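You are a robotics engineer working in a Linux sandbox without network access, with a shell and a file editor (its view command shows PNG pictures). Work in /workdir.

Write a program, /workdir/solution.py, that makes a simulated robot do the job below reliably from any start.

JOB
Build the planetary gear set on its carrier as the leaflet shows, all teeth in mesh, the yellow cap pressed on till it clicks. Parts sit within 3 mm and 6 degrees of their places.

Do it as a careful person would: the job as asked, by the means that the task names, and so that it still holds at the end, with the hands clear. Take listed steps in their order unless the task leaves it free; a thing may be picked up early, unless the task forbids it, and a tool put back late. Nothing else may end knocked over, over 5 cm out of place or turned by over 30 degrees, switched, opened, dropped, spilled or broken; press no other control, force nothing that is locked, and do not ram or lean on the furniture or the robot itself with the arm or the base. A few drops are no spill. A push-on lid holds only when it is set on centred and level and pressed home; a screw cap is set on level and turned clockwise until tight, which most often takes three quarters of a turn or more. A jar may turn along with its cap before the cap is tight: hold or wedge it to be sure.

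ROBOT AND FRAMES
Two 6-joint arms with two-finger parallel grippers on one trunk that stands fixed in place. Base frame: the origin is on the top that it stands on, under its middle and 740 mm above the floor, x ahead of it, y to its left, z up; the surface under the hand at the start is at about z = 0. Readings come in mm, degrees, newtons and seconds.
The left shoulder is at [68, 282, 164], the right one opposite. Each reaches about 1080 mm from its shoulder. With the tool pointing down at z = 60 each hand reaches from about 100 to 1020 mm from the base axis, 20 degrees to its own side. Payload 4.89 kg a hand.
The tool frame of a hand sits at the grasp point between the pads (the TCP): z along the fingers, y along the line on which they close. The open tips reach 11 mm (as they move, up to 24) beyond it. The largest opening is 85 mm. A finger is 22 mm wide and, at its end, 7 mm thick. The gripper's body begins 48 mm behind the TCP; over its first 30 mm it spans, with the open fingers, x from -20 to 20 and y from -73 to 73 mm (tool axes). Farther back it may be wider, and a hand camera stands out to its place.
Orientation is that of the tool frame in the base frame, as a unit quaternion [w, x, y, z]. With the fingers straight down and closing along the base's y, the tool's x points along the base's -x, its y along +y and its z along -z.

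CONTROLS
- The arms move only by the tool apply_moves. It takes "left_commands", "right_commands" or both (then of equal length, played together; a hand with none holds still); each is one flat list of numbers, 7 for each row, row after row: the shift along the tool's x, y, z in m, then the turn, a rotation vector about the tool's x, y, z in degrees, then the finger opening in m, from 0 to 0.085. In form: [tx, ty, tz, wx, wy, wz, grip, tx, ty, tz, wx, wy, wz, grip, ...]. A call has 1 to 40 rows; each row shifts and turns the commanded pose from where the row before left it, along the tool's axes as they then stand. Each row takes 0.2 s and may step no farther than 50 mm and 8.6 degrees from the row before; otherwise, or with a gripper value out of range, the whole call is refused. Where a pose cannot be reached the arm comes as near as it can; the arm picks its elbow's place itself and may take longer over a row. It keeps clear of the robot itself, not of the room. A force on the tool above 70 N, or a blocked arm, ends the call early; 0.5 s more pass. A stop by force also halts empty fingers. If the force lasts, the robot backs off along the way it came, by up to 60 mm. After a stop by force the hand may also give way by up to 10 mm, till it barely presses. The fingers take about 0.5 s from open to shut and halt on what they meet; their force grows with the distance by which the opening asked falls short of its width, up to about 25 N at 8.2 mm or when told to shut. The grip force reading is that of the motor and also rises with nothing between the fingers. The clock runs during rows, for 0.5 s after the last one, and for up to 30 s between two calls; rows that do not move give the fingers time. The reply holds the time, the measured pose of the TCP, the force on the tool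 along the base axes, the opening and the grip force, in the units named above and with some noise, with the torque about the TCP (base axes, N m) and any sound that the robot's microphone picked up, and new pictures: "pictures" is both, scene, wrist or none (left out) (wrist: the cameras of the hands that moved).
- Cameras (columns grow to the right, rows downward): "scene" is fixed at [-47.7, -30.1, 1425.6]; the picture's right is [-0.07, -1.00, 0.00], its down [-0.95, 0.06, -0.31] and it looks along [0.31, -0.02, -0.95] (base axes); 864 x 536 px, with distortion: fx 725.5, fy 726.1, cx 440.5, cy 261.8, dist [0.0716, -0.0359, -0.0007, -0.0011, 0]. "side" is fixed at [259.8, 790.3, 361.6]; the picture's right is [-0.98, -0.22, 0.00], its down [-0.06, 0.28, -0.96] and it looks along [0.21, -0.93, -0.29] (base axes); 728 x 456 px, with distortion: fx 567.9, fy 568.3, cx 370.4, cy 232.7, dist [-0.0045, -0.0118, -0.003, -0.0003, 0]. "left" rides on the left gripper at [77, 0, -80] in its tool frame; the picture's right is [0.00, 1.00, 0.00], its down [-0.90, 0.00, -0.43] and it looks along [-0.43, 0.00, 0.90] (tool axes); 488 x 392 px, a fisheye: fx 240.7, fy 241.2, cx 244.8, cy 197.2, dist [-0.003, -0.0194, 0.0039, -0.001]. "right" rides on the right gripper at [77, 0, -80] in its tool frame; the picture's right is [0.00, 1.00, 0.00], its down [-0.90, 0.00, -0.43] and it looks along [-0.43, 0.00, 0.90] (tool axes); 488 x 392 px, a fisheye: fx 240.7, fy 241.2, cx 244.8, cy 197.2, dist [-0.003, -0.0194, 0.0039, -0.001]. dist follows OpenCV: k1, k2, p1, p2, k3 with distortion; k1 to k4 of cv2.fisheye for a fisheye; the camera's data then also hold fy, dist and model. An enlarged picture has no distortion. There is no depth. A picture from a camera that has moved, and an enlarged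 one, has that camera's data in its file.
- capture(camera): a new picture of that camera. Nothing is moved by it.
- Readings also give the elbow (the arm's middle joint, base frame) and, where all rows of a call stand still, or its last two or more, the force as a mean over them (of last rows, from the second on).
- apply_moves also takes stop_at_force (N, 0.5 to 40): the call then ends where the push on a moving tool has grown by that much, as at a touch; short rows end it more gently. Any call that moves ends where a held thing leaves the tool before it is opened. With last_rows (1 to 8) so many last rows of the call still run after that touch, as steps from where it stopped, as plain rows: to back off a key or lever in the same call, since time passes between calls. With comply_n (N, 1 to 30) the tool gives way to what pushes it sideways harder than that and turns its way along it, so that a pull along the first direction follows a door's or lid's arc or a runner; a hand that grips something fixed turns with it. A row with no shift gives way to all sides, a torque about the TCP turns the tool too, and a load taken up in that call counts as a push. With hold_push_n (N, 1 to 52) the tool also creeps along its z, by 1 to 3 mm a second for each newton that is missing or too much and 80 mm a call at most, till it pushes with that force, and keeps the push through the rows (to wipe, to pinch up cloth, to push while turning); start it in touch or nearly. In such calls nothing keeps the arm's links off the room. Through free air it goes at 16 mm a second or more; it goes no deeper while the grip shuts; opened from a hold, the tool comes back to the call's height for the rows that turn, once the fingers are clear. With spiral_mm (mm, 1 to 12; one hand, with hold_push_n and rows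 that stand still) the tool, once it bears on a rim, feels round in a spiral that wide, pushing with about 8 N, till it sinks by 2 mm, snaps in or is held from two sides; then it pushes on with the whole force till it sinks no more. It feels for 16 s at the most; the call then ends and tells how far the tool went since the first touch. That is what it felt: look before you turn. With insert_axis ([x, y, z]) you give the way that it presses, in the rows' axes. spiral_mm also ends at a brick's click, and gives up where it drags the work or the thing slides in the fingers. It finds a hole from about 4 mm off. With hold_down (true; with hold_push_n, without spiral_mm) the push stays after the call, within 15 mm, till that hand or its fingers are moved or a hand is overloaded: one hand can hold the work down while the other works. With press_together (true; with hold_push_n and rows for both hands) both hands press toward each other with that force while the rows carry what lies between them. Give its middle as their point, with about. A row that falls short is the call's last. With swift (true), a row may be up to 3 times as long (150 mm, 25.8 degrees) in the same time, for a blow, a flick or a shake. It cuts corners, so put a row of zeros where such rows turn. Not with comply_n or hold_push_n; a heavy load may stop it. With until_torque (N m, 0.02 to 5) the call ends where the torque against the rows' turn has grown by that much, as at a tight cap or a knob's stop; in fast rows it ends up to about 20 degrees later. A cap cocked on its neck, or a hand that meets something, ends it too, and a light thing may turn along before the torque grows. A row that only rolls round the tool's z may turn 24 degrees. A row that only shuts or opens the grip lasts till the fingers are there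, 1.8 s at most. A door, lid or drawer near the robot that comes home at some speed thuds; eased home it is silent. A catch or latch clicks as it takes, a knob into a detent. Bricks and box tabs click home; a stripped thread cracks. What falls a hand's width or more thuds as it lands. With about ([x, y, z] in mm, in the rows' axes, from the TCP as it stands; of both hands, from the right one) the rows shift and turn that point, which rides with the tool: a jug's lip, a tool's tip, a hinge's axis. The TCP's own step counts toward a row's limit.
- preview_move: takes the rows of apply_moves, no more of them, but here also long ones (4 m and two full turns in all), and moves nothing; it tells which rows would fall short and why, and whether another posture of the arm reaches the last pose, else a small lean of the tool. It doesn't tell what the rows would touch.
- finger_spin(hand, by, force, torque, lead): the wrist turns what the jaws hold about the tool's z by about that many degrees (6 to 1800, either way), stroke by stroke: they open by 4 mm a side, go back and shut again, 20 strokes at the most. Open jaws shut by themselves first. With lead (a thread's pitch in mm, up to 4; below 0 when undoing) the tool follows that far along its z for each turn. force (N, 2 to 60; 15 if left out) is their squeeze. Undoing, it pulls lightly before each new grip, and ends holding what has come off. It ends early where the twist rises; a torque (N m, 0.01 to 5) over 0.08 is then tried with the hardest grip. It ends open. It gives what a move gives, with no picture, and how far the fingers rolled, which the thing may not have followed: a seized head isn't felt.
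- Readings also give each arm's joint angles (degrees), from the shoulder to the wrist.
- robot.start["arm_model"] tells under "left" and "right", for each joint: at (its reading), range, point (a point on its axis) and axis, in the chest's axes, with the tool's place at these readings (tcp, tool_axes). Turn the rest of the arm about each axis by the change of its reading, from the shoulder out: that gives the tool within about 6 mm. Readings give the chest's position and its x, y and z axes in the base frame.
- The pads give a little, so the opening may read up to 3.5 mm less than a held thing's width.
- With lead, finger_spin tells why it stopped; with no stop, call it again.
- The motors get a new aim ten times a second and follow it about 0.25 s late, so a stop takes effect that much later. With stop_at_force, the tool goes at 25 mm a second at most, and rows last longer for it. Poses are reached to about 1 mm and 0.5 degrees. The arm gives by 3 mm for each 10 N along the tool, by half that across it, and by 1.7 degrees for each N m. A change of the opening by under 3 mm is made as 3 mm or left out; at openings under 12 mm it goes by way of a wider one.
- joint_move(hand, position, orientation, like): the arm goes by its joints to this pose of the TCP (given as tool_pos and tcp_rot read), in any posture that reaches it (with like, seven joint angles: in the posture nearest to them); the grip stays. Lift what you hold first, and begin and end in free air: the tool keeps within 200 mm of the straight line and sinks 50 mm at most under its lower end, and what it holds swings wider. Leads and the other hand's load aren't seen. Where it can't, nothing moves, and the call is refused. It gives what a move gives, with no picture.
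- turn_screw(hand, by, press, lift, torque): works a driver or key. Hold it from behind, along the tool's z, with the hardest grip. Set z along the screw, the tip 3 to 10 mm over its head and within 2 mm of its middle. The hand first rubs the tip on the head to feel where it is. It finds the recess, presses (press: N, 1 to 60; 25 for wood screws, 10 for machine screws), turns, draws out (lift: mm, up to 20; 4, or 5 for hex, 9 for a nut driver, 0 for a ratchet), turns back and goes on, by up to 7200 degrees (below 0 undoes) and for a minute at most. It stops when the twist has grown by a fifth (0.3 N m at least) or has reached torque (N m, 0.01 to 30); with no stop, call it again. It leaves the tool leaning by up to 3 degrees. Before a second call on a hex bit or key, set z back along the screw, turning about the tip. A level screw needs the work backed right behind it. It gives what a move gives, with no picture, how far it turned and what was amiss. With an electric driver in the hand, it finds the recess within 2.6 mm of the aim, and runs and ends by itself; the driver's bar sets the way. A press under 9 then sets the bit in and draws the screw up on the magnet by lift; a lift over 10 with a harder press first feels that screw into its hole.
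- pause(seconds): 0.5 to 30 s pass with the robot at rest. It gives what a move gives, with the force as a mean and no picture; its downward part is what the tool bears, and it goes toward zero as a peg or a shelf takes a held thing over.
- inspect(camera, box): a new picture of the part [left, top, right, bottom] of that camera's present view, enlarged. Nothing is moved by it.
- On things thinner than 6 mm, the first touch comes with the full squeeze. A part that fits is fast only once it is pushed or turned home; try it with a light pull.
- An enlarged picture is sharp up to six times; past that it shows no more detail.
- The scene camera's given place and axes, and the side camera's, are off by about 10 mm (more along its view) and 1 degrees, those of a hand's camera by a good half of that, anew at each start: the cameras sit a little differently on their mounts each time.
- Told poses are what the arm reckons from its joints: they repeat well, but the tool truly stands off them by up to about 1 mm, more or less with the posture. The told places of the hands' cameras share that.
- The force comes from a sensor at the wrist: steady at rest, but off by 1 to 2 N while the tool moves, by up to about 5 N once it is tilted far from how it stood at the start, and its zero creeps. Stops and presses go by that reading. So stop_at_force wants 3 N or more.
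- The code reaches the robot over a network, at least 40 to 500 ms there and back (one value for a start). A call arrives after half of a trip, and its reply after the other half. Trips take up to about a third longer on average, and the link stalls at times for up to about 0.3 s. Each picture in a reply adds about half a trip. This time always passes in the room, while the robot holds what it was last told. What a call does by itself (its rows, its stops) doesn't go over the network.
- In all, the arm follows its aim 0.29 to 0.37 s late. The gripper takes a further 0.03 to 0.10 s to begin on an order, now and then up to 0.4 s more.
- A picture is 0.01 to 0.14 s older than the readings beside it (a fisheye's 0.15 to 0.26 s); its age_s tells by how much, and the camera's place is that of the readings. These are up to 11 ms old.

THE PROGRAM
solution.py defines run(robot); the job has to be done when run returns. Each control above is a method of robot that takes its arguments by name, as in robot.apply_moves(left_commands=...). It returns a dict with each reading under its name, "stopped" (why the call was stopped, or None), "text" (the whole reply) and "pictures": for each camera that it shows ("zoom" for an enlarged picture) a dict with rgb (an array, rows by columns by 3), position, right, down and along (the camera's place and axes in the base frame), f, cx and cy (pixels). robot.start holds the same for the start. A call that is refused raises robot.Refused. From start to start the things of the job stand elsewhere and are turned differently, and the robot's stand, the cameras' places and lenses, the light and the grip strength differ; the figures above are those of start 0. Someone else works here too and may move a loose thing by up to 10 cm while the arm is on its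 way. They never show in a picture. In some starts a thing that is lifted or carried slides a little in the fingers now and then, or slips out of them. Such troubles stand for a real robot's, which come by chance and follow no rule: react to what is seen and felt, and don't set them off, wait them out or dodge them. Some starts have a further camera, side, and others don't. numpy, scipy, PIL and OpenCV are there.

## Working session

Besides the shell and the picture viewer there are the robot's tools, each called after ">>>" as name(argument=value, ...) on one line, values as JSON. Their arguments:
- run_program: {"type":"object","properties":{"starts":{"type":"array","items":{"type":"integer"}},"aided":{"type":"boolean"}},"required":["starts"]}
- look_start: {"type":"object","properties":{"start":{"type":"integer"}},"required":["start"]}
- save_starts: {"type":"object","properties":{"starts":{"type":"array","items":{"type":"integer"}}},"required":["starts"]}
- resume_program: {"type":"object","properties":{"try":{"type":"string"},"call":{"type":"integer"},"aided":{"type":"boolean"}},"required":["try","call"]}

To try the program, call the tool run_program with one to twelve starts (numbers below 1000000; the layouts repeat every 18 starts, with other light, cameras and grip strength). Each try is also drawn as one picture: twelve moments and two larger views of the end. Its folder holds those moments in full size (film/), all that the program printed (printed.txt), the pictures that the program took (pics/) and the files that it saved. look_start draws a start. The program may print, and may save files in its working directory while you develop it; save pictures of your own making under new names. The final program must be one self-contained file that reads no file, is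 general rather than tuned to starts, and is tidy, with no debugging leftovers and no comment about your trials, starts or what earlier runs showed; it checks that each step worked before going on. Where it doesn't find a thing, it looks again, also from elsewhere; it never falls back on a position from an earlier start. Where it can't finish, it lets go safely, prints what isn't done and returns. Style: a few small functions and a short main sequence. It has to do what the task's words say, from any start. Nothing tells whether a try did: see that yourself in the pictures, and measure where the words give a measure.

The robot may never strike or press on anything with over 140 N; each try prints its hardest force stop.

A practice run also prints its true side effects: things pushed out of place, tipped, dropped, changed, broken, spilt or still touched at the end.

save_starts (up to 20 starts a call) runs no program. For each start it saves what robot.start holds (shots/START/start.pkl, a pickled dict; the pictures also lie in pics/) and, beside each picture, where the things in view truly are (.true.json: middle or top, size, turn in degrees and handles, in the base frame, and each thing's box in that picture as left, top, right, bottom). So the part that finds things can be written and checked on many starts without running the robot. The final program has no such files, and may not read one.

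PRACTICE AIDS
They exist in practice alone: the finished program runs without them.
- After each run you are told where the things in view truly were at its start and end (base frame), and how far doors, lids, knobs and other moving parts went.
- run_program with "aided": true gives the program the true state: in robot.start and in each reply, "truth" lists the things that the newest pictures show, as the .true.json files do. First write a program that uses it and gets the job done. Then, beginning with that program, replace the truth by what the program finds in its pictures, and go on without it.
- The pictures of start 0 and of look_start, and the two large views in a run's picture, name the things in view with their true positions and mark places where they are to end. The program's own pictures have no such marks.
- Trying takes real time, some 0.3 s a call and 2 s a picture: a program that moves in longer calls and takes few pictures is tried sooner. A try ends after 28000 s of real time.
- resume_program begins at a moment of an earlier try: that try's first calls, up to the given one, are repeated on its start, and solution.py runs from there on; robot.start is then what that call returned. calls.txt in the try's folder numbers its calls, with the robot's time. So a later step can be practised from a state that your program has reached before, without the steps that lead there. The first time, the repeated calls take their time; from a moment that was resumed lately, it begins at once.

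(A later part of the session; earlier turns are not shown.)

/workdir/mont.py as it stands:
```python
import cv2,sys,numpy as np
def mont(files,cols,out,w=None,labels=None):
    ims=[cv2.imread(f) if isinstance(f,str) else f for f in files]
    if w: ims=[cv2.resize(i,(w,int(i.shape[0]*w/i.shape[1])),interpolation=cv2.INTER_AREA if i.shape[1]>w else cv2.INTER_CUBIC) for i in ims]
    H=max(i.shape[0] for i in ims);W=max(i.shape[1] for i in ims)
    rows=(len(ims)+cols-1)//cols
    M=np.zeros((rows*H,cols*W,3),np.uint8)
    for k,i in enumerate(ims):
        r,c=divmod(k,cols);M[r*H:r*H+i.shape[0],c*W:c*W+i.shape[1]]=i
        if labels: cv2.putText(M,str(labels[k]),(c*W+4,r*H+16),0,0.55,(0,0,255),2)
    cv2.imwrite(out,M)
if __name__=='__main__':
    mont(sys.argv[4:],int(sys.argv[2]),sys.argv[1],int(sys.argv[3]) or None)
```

```bash
cd /workdir && cat src/c_vision.py; cat dev/head.py; cat mk.sh; cat dev/rep.sh
```

```text
# ---------------------------------------------------------------- pictures

NARROW, WIDE = (1.5, 1, 0.6, 0.4, 0.4), (3, 2, 1.5, 1, 0.6, 0.4, 0.4)


class View:
    """A picture without distortion, the pose of the camera that took it, and what may screen things in it."""

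    def __init__(self, rgb, pose, f, centre, screens=()):
        self.rgb, self.pose, self.f, self.centre, self.screens = rgb, pose, f, np.array(centre, float), screens
        self.source = self.changed = self.fresh = None

    @property
    def eye(self):
        return self.pose[:3, 3]

    @cached_property
    def tone(self):
        return blur(15.8 * np.sqrt(self.rgb + 4.0), 0.8)

    @cached_property
    def flow(self):
        """The direction of the edges as a doubled angle: of length 1 on an edge, 0 off it. Colour counts more than shade."""
        vivid = self.tone + 4 * blur(self.tone - self.tone.mean(axis=2, keepdims=True), 1)
        dx, dy = (cv2.Scharr(vivid, -1, k, 1 - k, scale=1 / 32) for k in (1, 0))
        tensor = blur(np.dstack([(dx * dx - dy * dy).sum(2), (2 * dx * dy).sum(2), (dx * dx + dy * dy).sum(2)]), 0.7)
        return tensor[..., :2] / (tensor[..., 2:] + 22)

    def project(self, points):
        local = (points - self.eye) @ self.pose[:3, :3]
        return self.centre + self.f * local[..., :2] / np.maximum(local[..., 2:], 1)

    def scale(self, point):
        """Pixels per mm at a point."""
        return self.f / ((point - self.eye) @ self.pose[:3, 2])

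    def ground(self, pixels, z):
        rays = np.insert((pixels - self.centre) / self.f, 2, 1, axis=-1) @ self.pose[:3, :3].T
        return self.eye + rays * (z - self.eye[2]) / np.minimum(rays[..., 2:], -0.05)

    def shows(self, pixels):
        return ((pixels > 2) & (pixels < np.array(self.rgb.shape[1::-1]) - 3)).all(axis=-1)

    def overhead(self, place, reach, scale):
        """The square round a place as a camera looking straight down from the same spot would show it."""
        size = int(2 * reach * scale)
        flat = View(None, shift(*self.eye) @ turn(X, 180), scale * (self.eye[2] - place[2]), (0, 0))
        flat.centre = size / 2 - flat.project(place)
        pixels = self.project(flat.ground(np.mgrid[:size, :size].T, place[2])).astype(np.float32)
        excess = self.f / norm(place - self.eye) / scale
        rgb = cv2.GaussianBlur(self.rgb, (0, 0), 0.4 * excess) if excess > 1.3 else self.rgb
        flat.rgb = cv2.remap(rgb, pixels, None, cv2.INTER_LINEAR, borderMode=cv2.BORDER_REPLICATE)
        outside = ~self.shows(pixels)
        flat.flow[outside], flat.rgb[outside] = 0, 0
        return flat

    def plan(self, scale):
        """The whole picture as from straight above."""
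        corners = self.ground(np.array([(0, 0), (0, 1), (1, 0), (1, 1)]) * self.rgb.shape[1::-1], 0)
        return self.overhead((corners.min(axis=0) + corners.max(axis=0)) / 2, min(np.ptp(corners, axis=0).max() / 2, 330), scale)

    def apart(self, points):
        """Which pixels are well apart from these points."""
        mask, pixels = np.zeros(self.rgb.shape[:2], np.uint8), self.project(points)
        mask[tuple(pixels[self.shows(pixels)].astype(int).T[::-1])] = 1
        return cv2.dilate(mask, cv2.getStructuringElement(cv2.MORPH_ELLIPSE, (15, 15))) == 0

    def bare(self, things):
        """Which pixels show the bench or a flat top, and nothing else of these things."""
        marks = [carry(t.pose, t.shape.edges[:, :3]) if t.shape in (BOARD, CARRIER) else t.skin for t in things]
        return self.apart(np.vstack(marks)) & self.rgb.any(axis=2)

    def compare(self, before, place, sockets):
        """Notes where the picture differs from an earlier one of the place, and how much with new edges there is round each pixel."""
        pixels = before.project(self.ground(np.indices(self.rgb.shape[1::-1]).T, place[2])).astype(np.float32)
        old = cv2.remap(before.tone, pixels, None, cv2.INTER_LINEAR, borderMode=cv2.BORDER_REPLICATE)
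        tone = self.tone * np.median(old / self.tone, axis=(0, 1))
        self.changed = (np.maximum(tone - cv2.dilate(old, None), cv2.erode(old, None) - tone).max(axis=2) > 9) & before.shows(pixels)
        edged = blur(norm(self.flow, axis=2), 2 * self.scale(place)) > 0.2
        self.fresh = blur(self.changed & edged & self.apart(sockets), 4 * self.scale(place))

    def sample(self, image, points):
        """The values of an image at the points, NaN for those that are out of the picture or screened."""
        pixels, values = self.project(points), np.full(len(points), np.nan)
        seen = self.shows(pixels)
        for screen in self.screens:
            seen[seen] = ~screen.hides(points[seen], self.eye)
        values[seen] = image[tuple(pixels[seen].astype(int).T[::-1])]
        return values

    def outline(self, shape, pose, teeth=False):
        """The visible edge points of a thing at a pose: in its own frame, as pixels, their normals, and what each counts."""
        rows = whole = shape.seen_from(carry(inv(pose), self.eye), teeth)
        for screen in self.screens:
            hidden = screen.hides(carry(pose, rows[:, :3]), self.eye)
            rows = rows[~hidden] if (~hidden).sum() > 20 else rows
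        return (rows[:, :3], *self.trace(rows, pose), 1 / max(len(rows), len(whole) / 3))

    def trace(self, rows, pose):
        pixels = self.project(carry(pose, rows[:, :3]))
        along = self.project(carry(pose, rows[:, :3] + 0.1 * rows[:, 3:])) - pixels
        return pixels, along[:, ::-1] * (-1, 1) / (norm(along, axis=1, keepdims=True) + 1e-9)

    def agreement(self, pixels, normals):
        """For each edge point, how well the picture's edges there run the same way, from -1 to 1."""
        flow = cv2.remap(self.flow, pixels[None].astype(np.float32), None, cv2.INTER_LINEAR)[0]
        return (flow * doubled(normals)).sum(axis=1)

    def nearest_edges(self, pixels, normals, reach):
        """The picture's edge across from each point, within reach pixels, and whether there is one."""
        steps = np.arange(-reach - 1, reach + 1.1, 0.5)
        probes = (pixels[:, None] + steps[:, None] * normals[:, None]).astype(np.float32)
        tones = cv2.remap(self.tone, probes, None, cv2.INTER_CUBIC, borderMode=cv2.BORDER_REPLICATE)
        slope = norm(tones[:, 2:] - tones[:, :-2], axis=2)
        before, here, after, steps = slope[:, :-2], slope[:, 1:-1], slope[:, 2:], steps[2:-2]
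        peak = (((here >= after) & (here > before)) * np.minimum(here, 20) * np.exp(-1.4 * (steps / reach) ** 2)).argmax(1)
        before, here, after = (v[np.arange(len(peak)), peak] for v in (before, here, after))
        offset = steps[peak] + np.clip(0.25 * (before - after) / np.minimum(before - 2 * here + after, -1e-6), -0.5, 0.5)
        edges = pixels + offset[:, None] * normals
        return edges, self.shows(pixels) & (here >= np.maximum(before, after)) & (self.agreement(edges, normals) > 0.2)


def camera_pose(picture):
    pose = shift(*picture['position'])
    pose[:3, :3] = Rotation.from_matrix(np.transpose([picture[k] for k in ('right', 'down', 'along')])).as_matrix()
    return pose


def enlarge(robot, camera, box, mount):
    picture = robot.inspect(camera=camera, box=[int(v) for v in box])['pictures']['zoom']
    return View(picture['rgb'], camera_pose(picture) @ mount, picture['f'], (picture['cx'], picture['cy']))


def blur(image, width):
    return cv2.GaussianBlur(image.astype(np.float32), (0, 0), width)


def peaks(cue, spacing, least):
    """The pixels at which a map has its local maxima."""
    return np.argwhere((cue == cv2.dilate(cue, np.ones((int(spacing), int(spacing))))) & (cue > least))[:, ::-1]


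def tinted(rgb, hue):
    """How well each pixel matches a colour: 1 near its hue, half of that at the end of its range, 0 beyond."""
    h, s, v = cv2.split(cv2.cvtColor(rgb.astype(np.float32), cv2.COLOR_RGB2HSV))
    off = abs(wrap(h - hue[0])) / hue[1]
    return ((off < 1) & (s > hue[2]) & (v > 40)) * np.minimum(1, 1.5 - off)


def doubled(normals):
    return np.c_[normals[:, 0] ** 2 - normals[:, 1] ** 2, 2 * normals[:, 0] * normals[:, 1]]


def prevailing(normals):
    """Which edge points run in the prevailing direction rather than across it."""
    return doubled(normals) @ doubled(normals).mean(axis=0) > 0


def balanced(along, across, share):
    """A score from what the edges of both directions add to it; both have to be there, so that a scratch won't do."""
    return (along + across + np.minimum(along / (share + 1e-3), across / (1 - share + 1e-3))).astype(np.float32) / 2


def slide(flats, shape, pose, reach):
    """Slides the thing's outline over overhead pictures by up to reach; gives the best score and its pose."""
    scale = flats[0].scale(carry(pose, shape.middle))
    margin, scores = int(reach * scale), []
    for flat in flats:
        _, pixels, normals, weight = flat.outline(shape, pose, teeth=scale > 1)
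        cells, along = np.round(pixels).astype(int), prevailing(normals)
        corner, size = cells.min(axis=0), np.ptp(cells, axis=0) + 1
        templates = np.zeros((2, size[1], size[0], 2), np.float32)
        np.add.at(templates, (1 - along, *(cells - corner).T[::-1]), weight * doubled(normals))
        window = cv2.warpAffine(flat.flow, np.c_[np.eye(2), margin - corner], tuple(size + 2 * margin), flags=cv2.INTER_NEAREST)
        scores.append(balanced(*[cv2.matchTemplate(window, t, cv2.TM_CCORR) for t in templates], along.mean()))
    _, score, _, peak = cv2.minMaxLoc(np.mean(scores, axis=0))
    return score, shift(*(np.array(peak) - margin) * (1, -1) / scale) @ pose


def phase(views, shape, pose):
    """The pose of a gear, turned about its axis till its teeth lie on those in the pictures."""
    poses = [pose @ turn(Z, shape.period * k / 30) for k in range(-15, 15)]
    pairs = [(view, shape.teeth_from(carry(inv(pose), view.eye))) for view in views]
    return max(poses, key=lambda p: sum(view.agreement(*view.trace(teeth, p)).sum() for view, teeth in pairs))


def fit(views, shape, pose, freedom, reaches):
    """Draws the thing's edges onto those in the pictures; gives a score from 0 to 1 and the pose.

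    freedom is how far the pose may be off: three shifts, then three turns, along the outer axes.
    """
    total, probe = np.zeros(6), 0.01
    for count, reach in enumerate(reaches):
        teeth = bool(shape.teeth) and count > 1
        if teeth and count == 2:
            pose = phase(views, shape, pose)
        slopes, errors = [np.diag(1 / np.array(freedom, float))], [-total / freedom]
        for view in views:
            points, pixels, normals, _ = view.outline(shape, pose, teeth)
            scale = view.f / norm(pose[:3, 3] - view.eye)
            span = max(reach * scale, 1.2)
            edges, found = view.nearest_edges(pixels, normals, span)
            error = ((edges - pixels) * normals).sum(axis=1)
            weight = found / np.sqrt(1 + (3 * error / span) ** 2) / (0.5 * scale)
            moved = [view.project(carry(nudge(pose, probe * step), points)) - pixels for step in np.eye(6)]
            slopes.append((np.array(moved) * normals).sum(axis=2).T / probe * weight[:, None])
            errors.append(error * weight)
        step = np.linalg.lstsq(np.vstack(slopes), np.concatenate(errors), rcond=None)[0]
        pose, total = nudge(pose, step), total + step
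    return np.mean([support(view, shape, pose) for view in views]), pose


def support(view, shape, pose):
    """How well a picture bears out a pose, from 0 to 1."""
    _, pixels, normals, weight = view.outline(shape, pose, teeth=True)
    agreement, along = weight * view.agreement(pixels, normals), prevailing(normals)
    return balanced(agreement[along].sum(), agreement[~along].sum(), along.mean())


def standing(shape, place):
    """The poses in which a thing could stand upright at a place."""
    if shape in (BOARD, LEAFLET):
        yaws = np.arange(-20, 21, 1.25)
    else:
        yaws = np.arange(0, shape.period, min(shape.period / 3, 4)) if shape.period else [0]
    return [shift(*place) @ turn(Z, yaw) for yaw in yaws]


def tint(view, shape, pose):
    """How much of the thing's colour there is where it would show, from 0 to 1."""
    if not shape.hue:
        return 1.0
    pixels = view.project(carry(pose, shape.paint[:, :3])).astype(np.float32)
    matches = tinted(cv2.remap(view.rgb, pixels[None], None, cv2.INTER_LINEAR), shape.hue)
    return matches.sum() / max(np.count_nonzero(matches), len(pixels) / 2)


def spots(flat, shape):
    """The pixels of an overhead picture round which its colour or its edges hint at this kind of thing."""
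    if shape.size > 60:
        return np.array(list(itertools.product((0.3, 0.7), repeat=2))) * len(flat.rgb)
    width = 0.45 * min(shape.size, 50 if shape.hue else 22) * flat.f / flat.eye[2]
    if shape.hue:
        return peaks(blur(tinted(flat.rgb, shape.hue), width), 2 * width, 0.04)
    return peaks(blur(norm(flat.flow, axis=2), width) - 0.8 * norm(blur(flat.flow, width), axis=2), 2 * width, 0.04)


def patches(view, hue, things):
    """(score, place) of whatever stands out from the bench, by this colour or else by its edges, and is none of the things."""
    flat = view.plan(1)
    bare = flat.bare(things)
    if hue:
        odd, busy = bare * tinted(flat.rgb, hue), 0.7
    else:
        odd = bare * np.clip(norm(flat.tone - cv2.medianBlur(flat.tone.astype(np.uint8), 81), axis=2) / 20 - 0.4, 0, 1)
        flow = flat.flow * bare[..., None]
        busy = np.maximum(blur(norm(flow, axis=2), 8) - 0.6 * norm(blur(flow, 8), axis=2), 0)
    cue = np.sqrt(blur(odd, 8) * busy) * (1 - 2.5 * blur(odd, 60))
    return [(cue[y, x], flat.ground(np.array([x, y]), 12)) for x, y in peaks(cue, 35, 0.12)]


def freshness(views, points):
    """How new each point looks in the one of the compared pictures that shows it least so; 0 if none shows it."""
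    return np.nan_to_num(np.fmin.reduce([view.sample(view.fresh, points) for view in views]))


def bins(view, things):
    """The places on the bench that are taken by something large and brightly coloured, other than the things."""
    flat = view.plan(1)
    taken = blur(flat.bare(things) * tinted(flat.rgb, GAUDY), 20) > 0.3
    return flat.ground(10 * np.argwhere(taken[::10, ::10])[:, ::-1], 0)


def best(results):
    return max(results, key=lambda result: result[0])


def guess(flat, shape, poses, reach):
    """The best of some poses, each slid over an overhead picture: its score and where it came to lie."""
    _, pose = best(slide([flat], shape, pose, reach) for pose in poses)
    score, pose = slide([flat], shape, pose, 5 + reach / 10)
    return score * tint(flat, shape, pose), pose


def sightings(view, shape, levels=None):
    """(score, pose) of all that resembles an upright thing in a picture; levels(place) tells what it could stand on."""
    scale = np.clip(50 / shape.size, 0.35, 1.4)
    flat = view.plan(scale)
    for pixel in spots(flat, shape):
        for level in [0] if shape.size > 60 else [0, 10] if shape is PLATE else levels(flat.ground(pixel, shape.height / 2))[-3:]:
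            poses = standing(shape, flat.ground(pixel, level + shape.height / 2) - shape.middle)
            yield guess(flat, shape, poses, len(flat.rgb) / scale / 4 if shape.size > 60 else 20)


def refind(views, shape, pose, reach, freedom):
    """Score and pose of a thing that lies as thought, but up to reach aside and at any turn about its axis."""
    flat = views[0].overhead(carry(pose, shape.middle), shape.size + reach + 10, np.clip(70 / shape.size, 1.1, 2))
    yaws = np.arange(-0.5, 0.5, min(1 / 3, 3 / shape.period)) * shape.period if shape.period else [0]
    _, pose = guess(flat, shape, [pose @ turn(Z, yaw) for yaw in yaws], reach)
    score, pose = fit(views, shape, pose, freedom, WIDE if shape.size > 60 else NARROW)
    return score * max(tint(view, shape, pose) for view in views) ** 0.5, pose


def postures(shape, tilts, place, levels):
    """The poses in which a thing, at one of these tilts, has its middle over a place and reaches down to one of the levels."""
    for tilt in tilts:
        for yaw in np.linspace(0, 360, int(30 * np.sin(np.radians(tilt))) + 1, endpoint=False):
            for roll in range(0, 90, 8) if shape is PLATE else (0,):
                pose = turn(Z, yaw) @ turn(Y, tilt) @ turn(Z, roll) @ shift(*-shape.middle)
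                yield from (shift(*place[:2], level - carry(pose, shape.skin)[:, 2].min()) @ pose for level in levels)


def any_way(views, shape, place, levels, possible):
    """(score, pose) of the likeliest possible ways in which a thing rests or, less likely, leans near a place."""
    def ranked(flats, poses, reach):
        found = sorted((slide(flats, shape, pose, reach) for pose in poses), key=lambda f: -f[0] * tint(flats[0], shape, f[1]))
        return filter(possible, (pose for _, pose in found))

    def candidates(tilts, count):
        for rough in itertools.islice(ranked(coarse, postures(shape, tilts, place, levels), 14 + shape.size / 2), count):
            for pose in itertools.islice(ranked(fine, [shift(z=z) @ rough @ swing for swing in swings for z in (-3, 0, 4)], 6), 1):
                yield from [pose, shape.reverse(pose)] if shape is CAP else [pose]

    coarse, fine = ([view.overhead(place, shape.size + 50, np.clip(pixels / shape.size, 0.5, 1.8)) for view in views] for pixels in (28, 60))
    most = 180 if shape in (BUSH, PLANET, SUN, CAP) else 90 if shape in (PIN, BEARING) else 36
    resting = np.array([tilt for tilt in (0, shape.side, 180) if tilt is not None and tilt <= most])
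    swings = [shift(*shape.middle) @ turn((x, y, 0)) @ shift(*-shape.middle) for x in (-4, 0, 4) for y in (-4, 0, 4)]
    for pose in itertools.chain(*[candidates([tilt], 7) for tilt in resting], candidates(np.arange(12, most, 12), 14)):
        score, pose = fit(views, shape, pose, (5, 5, 5, 10, 10, 10), WIDE)
        if possible(pose):
            weight = 1 if shape in (RING, PLATE) or abs(resting - tilt_of(pose)).min() < 4 else 0.75
            yield weight * score * max(tint(view, shape, pose) for view in views), pose


import builtins, pickle, time
np.set_printoptions(precision=2, suppress=True, linewidth=220)
def log(*a):
    with open('log.txt', 'a') as f: builtins.print(*a, file=f)
def odd(r):
    return [l for l in r['text'].split('\n') if not l.startswith(('left_', 'right_', 'time', 'chest', 'stopped', 'head')) and 'allow' not in l] or ''
def desc(p): return '%s tilt %.1f yaw %.1f' % (p[:3, 3], tilt_of(p), bearing_of(upright(p)[:3, 0]))
SHOT, TRUTH = [0], []
def shot(name, v, items=(), keep=True):
    SHOT[0] += 1; name = 'p%03d_%s' % (SHOT[0], name.replace(' ', '_'))
    im = v.rgb[:, :, ::-1].copy()
    if keep:
        pickle.dump(dict(jpg=cv2.imencode('.jpg', im, [cv2.IMWRITE_JPEG_QUALITY, 97])[1], pose=v.pose, f=v.f, centre=v.centre, screens=[(x.shape.name, x.pose) if isinstance(x, Thing) else ('hand', vars(x)) for x in v.screens], items=[(s.name, p) for s, p in items], truth=list(TRUTH)), open(name + '.pkl', 'wb'))
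    for sh, pose in items:
        for u in v.outline(sh, pose, True)[1]:
            if np.abs(u).max() < 5000: cv2.circle(im, tuple(np.round(u * 16).astype(int)), 12, (255, 0, 255), -1, cv2.LINE_AA, 4)
    cv2.imwrite(name + '.jpg', im); log('   shot', name, [(t['name'], t['centre'], t['tilt']) for t in TRUTH if t['tilt'] > 5] or '')
def resumed(robot):
    if 'arm_model' not in robot.start:
        robot.start['arm_model'] = {'left': {'point': [[60, 420, 0]]}, 'right': {'point': [[60, -420, 0]]}}
    if 'left' not in robot.start['pictures']:
        T = []
        for c in ('left', 'right', 'scene'):
            r = robot.capture(camera=c); robot.start['pictures'][c] = r['pictures'][c]; T += r.get('truth', [])
        robot.start['truth'] = T
    return Counted(robot)
class Counted:
    def __init__(s, robot): s.r, s.start, s.Refused, s.n, s.fuse = robot, robot.start, robot.Refused, 0, None
    def __getattr__(s, k):
        def call(**kw):
            s.n += 1
            dropped = k == 'apply_moves' and s.fuse and burn(s, kw)
            r = getattr(s.r, k)(**kw)
            if dropped: r['stopped'] = 'test drop'
            if r.get('truth'): TRUTH[:] = r['truth']
            return r
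        return call
STATE = None
def dump(cell, index):
    T = lambda t: (t.shape.name, t.pose.tolist())
    n = cell.arms[0].robot.n
    log('STEP', index, 'call', n, 'time', max(a.reply['time_s'] for a in cell.arms), 'cpu %.0f' % time.process_time())
    st = dict(index=index, call=n, arms=[{k: np.array(getattr(a, k)).tolist() for k in ('mount', 'carrier', 'aim', 'grip')} for a in cell.arms], fixtures=[T(t) for t in cell.fixtures.values()], loose=[T(t) for t in cell.loose], fitted={k: T(t) for k, t in cell.fitted.items()})
    open('state_%02d.txt' % index, 'w').write('STATE = ' + repr(st) + '\n')
def restore(cell):
    if not STATE: return None
    K = {s.name: s for s in globals().values() if isinstance(s, Shape)}
    T = lambda n, p: Thing(K[n], np.array(p))
    for a, d in zip(cell.arms, STATE['arms']):
        for k, v in d.items(): setattr(a, k, np.array(v) if k != 'grip' else v)
    cell.fixtures = {K[n]: T(n, p) for n, p in STATE['fixtures']}
    cell.loose = [T(*t) for t in STATE['loose']]
    cell.fitted = {k: T(*t) for k, t in STATE['fitted'].items()}
    cell.arms[0].robot.n += STATE['call']
    return STATE['index']

DROP, RNG = {}, np.random.default_rng()
def maybe_drop(load):
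    load.arm.robot.fuse = [load, RNG.integers(3, 20)] if RNG.random() < DROP.get(load.part.shape.name, DROP.get('all', 0)) else None
def burn(s, kw):
    load, n = s.fuse; key = load.arm.side + '_commands'
    if key not in kw: return False
    rows = np.array(kw[key]).reshape(-1, 7)
    if len(kw) > 1:
        s.fuse = None
        if RNG.random() < 0.5: return False
        rows, n = rows[:1] * 0, 0
        for k in list(kw): kw.pop(k)
    elif n >= len(rows):
        s.fuse[1] -= len(rows); return False
    s.fuse = None
    rows = np.vstack([rows[:n + 2], np.zeros((6, 7))]); rows[n:, 6] = min(85, load.width + 16) / 1000; rows[-4:, 6] = 0
    kw[key] = [float(v) for v in rows.ravel()]
    log('DROP', load.part.shape.name)
    return True
#!/bin/bash
# dev build: mk.sh extra files...
cd /workdir; cat src/[a-z]_*.py dev/head.py "$@" > solution.py; python3 -m py_compile solution.py
#!/bin/bash
# short report of runs
for d in "$@"; do echo "== $d $(tail -1 $d/printed.txt | cut -c1-100)"; grep -n 'STEP\|^DROP\|leant\|blocked\|TROUBLE\|^study\|PRESS\|staged\|left the tool\|out of reach\|shot p.*_study\|^held .* \(-\?[3-9]\|1[0-9]\)\.[0-9]* *\] turned' $d/log.txt | sed 's/  */ /g;s/array//g;s/\.\([],)]\)/\1/g;s/\.0\([],]\)/\1/g;s/\(\.[0-9]\)[0-9]\([] ]\)/\1\2/g' | awk '/STEP/{st=$2; next} /shot p/{if(p){sub(/.*shot /,""); sub(/_study/,""); print "       ",$0}; p=0; next} {p=/study/; printf "%s%s", "  s" st " " $0, p?"":"\n"}' | sed "s/miss.*open/open/;s/stopped in row \([0-9]*\).*left the tool.*/SLIP row \1/;s/TROUBLE/T/;s/[()']//g;s/planet pin/pin/g;s/flanged //g;s/   */ /g" | grep -v 'is not in its place' | cut -c1-170 | tail -n +${S:-1} | head -${N:-24}; done
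```

```bash
cd /workdir && ls runs | tail -12; for s in 60 63; do echo == $s; grep -n -B14 -A3 'did not get hold of the ring' runs/026_start$s/log.txt | cut -c1-230; done
```

```text
025_start56
025_start58
025_start59
025_start60
025_start61
026_start53
026_start58
026_start60
026_start62
026_start63
026_start67
026_start70
== 60
284-     also pin 0.77 [-39.7   -0.6   23.16] tilt 0.6 yaw 0.5
285-     also pin 0.84 [  1.18 -40.49  22.98] tilt 1.4 yaw 1.7
286-STEP 8 call 246 time 579.6 cpu 137
287-   l t586 [460.3 419.9 339.7] miss [ 0.5   0.   -0.3   0.23  0.11 -0.11] F [ 0.4 -0.6 -0.2] M [0.08, 0.04, -0.01] open 85.1 0.1  
288-PLAN ring gear [ 386.97 -385.66    0.  ] tilt 0.0 yaw 0.0 | right [ 370.66 -324.8    25.5 ] tilt 0.0 yaw 15.0 
289-   r t590 [ 446.9 -368.8  175.1] miss [ 0.55  0.08 -0.47 -0.11 -0.01 -0.07] F [-0.1  0.2  0.7] M [-0.02, 0.0, 0.02] open 85.1 0.1  
290-seen 0.77 [ 387.17 -385.31    2.05] tilt 2.2 yaw -3.7
291-   shot p049_ring_gear 
292-   r t594 [ 373.5 -326.9   93.4] miss [ 0.64 -0.52 -0.8   0.16  0.06  0.32] F [-0.6  0.2  0.1] M [0.0, -0.06, 0.0] open 85.1 0.1  
293-seen 0.74 [ 387.29 -385.24    2.41] tilt 2.2 yaw -3.7
294-   shot p050_ring_gear 
295-   r t598 [ 373.5 -325.1   57.3] miss [-0.26  0.07  0.23  0.04 -0.13 -0.02] F [-0.7 -0.1  0.4] M [0.04, -0.1, 0.0] open 17.9 0.1  
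296-   r t600 [ 374.3 -324.9   33.5] miss [-0.08 -0.61  3.91  0.15 -0.12 -0.02] F [-0.3 -0.1  1.2] M [0.01, -0.06, 0.02] open 17.9 0.0 stopped in row 7 (right hand): the force on the tool changed by as much as was asked; the comma
297-   r t602 [ 372.7 -326.8   98.3] miss [ 0.01  0.35 -0.14 -0.11 -0.01 -0.  ] F [-0.1 -0.4 -0.7] M [0.09, 0.0, -0.02] open 17.9 0.0  
298:TROUBLE the fingers did not get hold of the ring gear [ 387.1  -385.51   10.91]
299-   r t606 [ 459.7 -420.1  339.8] miss [-0.1   0.   -0.2   0.    0.11  0.  ] F [-0.7  0.1 -0.1] M [0.0, -0.07, 0.0] open 17.9 0.1  
300-   l t611 [390.    2.8 169.7] miss [-0.3   0.2  -0.2  -0.02  0.11 -0.23] F [ 0.1 -0.4  0.4] M [0.05, 0.01, 0.0] open 85.1 0.1  
301-   shot p051_review 
== 63
336-     also pin 0.75 [-40.21  -0.38  24.28] tilt 1.4 yaw -0.2
337-     also pin 0.80 [ -0.38 -39.21  23.43] tilt 0.3 yaw -0.1
338-STEP 8 call 287 time 581.7 cpu 163
339-   l t587 [460.6 420.  339.2] miss [ 0.5  -0.1  -0.8   0.11  0.23 -0.11] F [ 0.1 -0.5  0.6] M [0.07, 0.0, 0.01] open 84.8 0.1  
340-PLAN ring gear [ 418.88 -326.44    0.  ] tilt 0.0 yaw 2.5 | right [ 399.93 -266.35   25.5 ] tilt 0.0 yaw 17.5 
341-   r t590 [ 478.3 -307.4  176.4] miss [-0.5   0.25  0.63  0.08  0.24 -0.25] F [-0.4 -0.5  0.8] M [0.06, -0.05, 0.03] open 85.2 0.1  
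342-seen 0.78 [ 418.83 -326.91    1.98] tilt 2.1 yaw -1.4
343-   shot p071_ring_gear [('ball bearing', [348.0, 245.0, 13.0], 31)]
344-   r t593 [ 388.6 -274.8   94.2] miss [-0.28  0.1  -0.29 -0.02 -0.3   0.27] F [-0.1 -0.4  1.1] M [0.04, 0.0, 0.02] open 85.2 0.1  
345-seen 0.73 [ 418.83 -327.      2.16] tilt 2.1 yaw -1.4
346-   shot p072_ring_gear [('ball bearing', [348.0, 245.0, 13.0], 31)]
347-   r t596 [ 387.9 -274.1   57.5] miss [-0.98 -0.45  0.24 -0.07  0.21  0.29] F [-0.3 -0.5  1.3] M [0.05, -0.04, 0.02] open 18.0 0.2  
348-   r t598 [ 388.9 -273.4   34.9] miss [ 0.11 -0.76  5.13 -0.07  0.21  0.29] F [-0.5  0.1  2.6] M [0.07, -0.04, 0.01] open 18.0 0.0 stopped in row 7 (right hand): the force on the tool changed by as much as was asked; the comma
349-   r t600 [ 389.2 -275.4   99.8] miss [-0.16  0.3  -0.06  0.   -0.    0.  ] F [ 0.2 -0.6 -0.6] M [0.08, 0.02, 0.0] open 18.0 0.0  
350:TROUBLE the fingers did not get hold of the ring gear [ 418.86 -327.31   10.66]
351-   r t604 [ 460.2 -420.4  339.5] miss [ 0.1  -0.5  -0.5   0.    0.23 -0.11] F [-0.7  0.1  0.8] M [-0.02, -0.09, 0.02] open 18.0 0.1  
352-   l t608 [391.3 103.  169.2] miss [-0.5  -0.1  -0.5   0.2   0.16 -0.36] F [0.  0.4 0.5] M [-0.05, 0.0, 0.02] open 84.8 0.0  
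353-   shot p073_review [('ball bearing', [348.0, 245.0, 13.0], 31)]
```

```bash
cd /workdir && for s in 60 63; do echo == $s; awk '/did not get hold of the ring/{p=1} p{print; n++} n>62{exit}' runs/026_start$s/log.txt | grep -v '^   [lr] t.*F \[ *-\?[01]\.' | cut -c1-200; done; ls runs/026_start60 | head -80 | tr '\n' ' '
```

```text
== 60
TROUBLE the fingers did not get hold of the ring gear [ 387.1  -385.51   10.91]
   shot p051_review 
   shot p052_before 
   shot p053_review 
   shot p054_before 
   shot p055_review 
   shot p056_before 
   shot p057_review 
   shot p058_before 
   shot p059_review 
   shot p060_before 
   shot p061_review 
   shot p062_before 
   shot p063_review 
   shot p064_before 
   shot p065_review 
   shot p066_before 
   shot p067_review 
   shot p068_before 
origin changed False trust 0.70
hints [array([ 387., -386.,    8.])]
study ring gear [ 386.97 -385.66    8.5 ] 0.72 [ 387.54 -385.02    3.31] tilt 3.4 yaw -101.2
   shot p069_study 
   shot p070_study 
PLAN ring gear [ 387.54 -385.02    3.31] tilt 3.4 yaw -101.2 | right [ 339.73 -345.05   30.43] tilt 3.4 yaw 48.8 
seen 0.76 [ 387.5  -384.8     1.97] tilt 2.3 yaw -101.2
   shot p071_ring_gear 
seen 0.73 [ 387.51 -384.95    2.22] tilt 2.3 yaw -101.2
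   shot p072_ring_gear 
held 0.48 moved [ 0.19 -0.38  0.01] turned [-0.46 -0.66  0.51]
   shot p073_held 
  height -1.3 [ 0.01 -0.38]
SEAT ring gear 0.79 [-0.13  0.71 -0.02] tilt 0.1 yaw -0.4
   shot p074_seat 
   shot p075_seat 
== 63
TROUBLE the fingers did not get hold of the ring gear [ 418.86 -327.31   10.66]
   shot p073_review [('ball bearing', [348.0, 245.0, 13.0], 31)]
   shot p074_before [('ball bearing', [348.0, 245.0, 13.0], 31)]
   shot p075_review [('ball bearing', [348.0, 245.0, 13.0], 31)]
   shot p076_before [('ball bearing', [348.0, 245.0, 13.0], 31)]
   shot p077_review [('ball bearing', [348.0, 245.0, 13.0], 31)]
   shot p078_before [('ball bearing', [348.0, 245.0, 13.0], 31)]
   shot p079_review [('ball bearing', [348.0, 245.0, 13.0], 31)]
   shot p080_before [('ball bearing', [348.0, 245.0, 13.0], 31)]
   shot p081_review [('ball bearing', [348.0, 245.0, 13.0], 31)]
   shot p082_before [('ball bearing', [348.0, 245.0, 13.0], 31)]
   shot p083_review [('ball bearing', [348.0, 245.0, 13.0], 31)]
   shot p084_before [('ball bearing', [348.0, 245.0, 13.0], 31)]
   shot p085_review [('ball bearing', [348.0, 245.0, 13.0], 31)]
   shot p086_before [('ball bearing', [348.0, 245.0, 13.0], 31)]
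   shot p087_review [('ball bearing', [348.0, 245.0, 13.0], 31)]
   shot p088_before [('ball bearing', [348.0, 245.0, 13.0], 31)]
   shot p089_review [('ball bearing', [348.0, 245.0, 13.0], 31)]
   shot p090_before [('ball bearing', [348.0, 245.0, 13.0], 31)]
origin changed False trust 0.70
hints [array([ 419., -326.,    8.])]
study ring gear [ 418.88 -326.44    8.5 ] 0.72 [ 418.87 -326.78    2.06] tilt 2.1 yaw -1.4
   shot p091_study [('ball bearing', [348.0, 245.0, 13.0], 31)]
   shot p092_study [('ball bearing', [348.0, 245.0, 13.0], 31)]
PLAN ring gear [ 418.87 -326.78    2.06] tilt 2.1 yaw -1.4 | right [ 436.74 -267.31   29.68] tilt 2.1 yaw -16.4 
seen 0.78 [ 419.11 -326.6     1.86] tilt 2.1 yaw -1.4
   shot p093_ring_gear [('ball bearing', [348.0, 245.0, 13.0], 31)]
seen 0.73 [ 418.79 -326.84    2.57] tilt 2.1 yaw -1.5
   shot p094_ring_gear [('ball bearing', [348.0, 245.0, 13.0], 31)]
held 0.54 moved [0.   0.58 1.57] turned [-0.98 -0.69  0.16]
   shot p095_held [('ball bearing', [348.0, 245.0, 13.0], 31)]
  height -1.8 [ 0.21 -0.72]
SEAT ring gear 0.79 [ 0.12  0.62 -0.07] tilt 0.1 yaw -0.2
   shot p096_seat [('ball bearing', [348.0, 245.0, 13.0], 31)]
   shot p097_seat [('ball bearing', [348.0, 245.0, 13.0], 31)]
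calls.txt film film.png log.txt p001_sweep.jpg p001_sweep.pkl p002_sweep.jpg p002_sweep.pkl p003_sweep.jpg p003_sweep.pkl p004_sweep.jpg p004_sweep.pkl p005_sweep.jpg p005_sweep.pkl p006_sweep.jpg p006_sweep.pkl p007_sweep.jpg p007_sweep.pkl p008_sweep.jpg p008_sweep.pkl p009_pin.jpg p009_pin.pkl p010_pin.jpg p010_pin.pkl p011_held.jpg p011_held.pkl p012_seat.jpg p012_seat.pkl p013_seat.jpg p013_seat.pkl p014_pin.jpg p014_pin.pkl p015_pin.jpg p015_pin.pkl p016_held.jpg p016_held.pkl p017_seat.jpg p017_seat.pkl p018_seat.jpg p018_seat.pkl p019_pin.jpg p019_pin.pkl p020_pin.jpg p020_pin.pkl p021_held.jpg p021_held.pkl p022_seat.jpg p022_seat.pkl p023_seat.jpg p023_seat.pkl p024_pin.jpg p024_pin.pkl p025_pin.jpg p025_pin.pkl p026_held.jpg p026_held.pkl p027_seat.jpg p027_seat.pkl p028_seat.jpg p028_seat.pkl p029_bush.jpg p029_bush.pkl p030_bush.jpg p030_bush.pkl p031_held.jpg p031_held.pkl p032_seat.jpg p032_seat.pkl p033_seat.jpg p033_seat.pkl p034_bush.jpg p034_bush.pkl p035_bush.jpg p035_bush.pkl p036_held.jpg p036_held.pkl p037_seat.jpg p037_seat.pkl p038_seat.jpg p038_seat.pkl 
```

```bash
cd /workdir && python3 mont.py v/b.png 2 700 runs/026_start60/p049_ring_gear.jpg runs/026_start60/p050_ring_gear.jpg runs/026_start63/p071_ring_gear.jpg runs/026_start63/p072_ring_gear.jpg
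```

```text
(no output)
```

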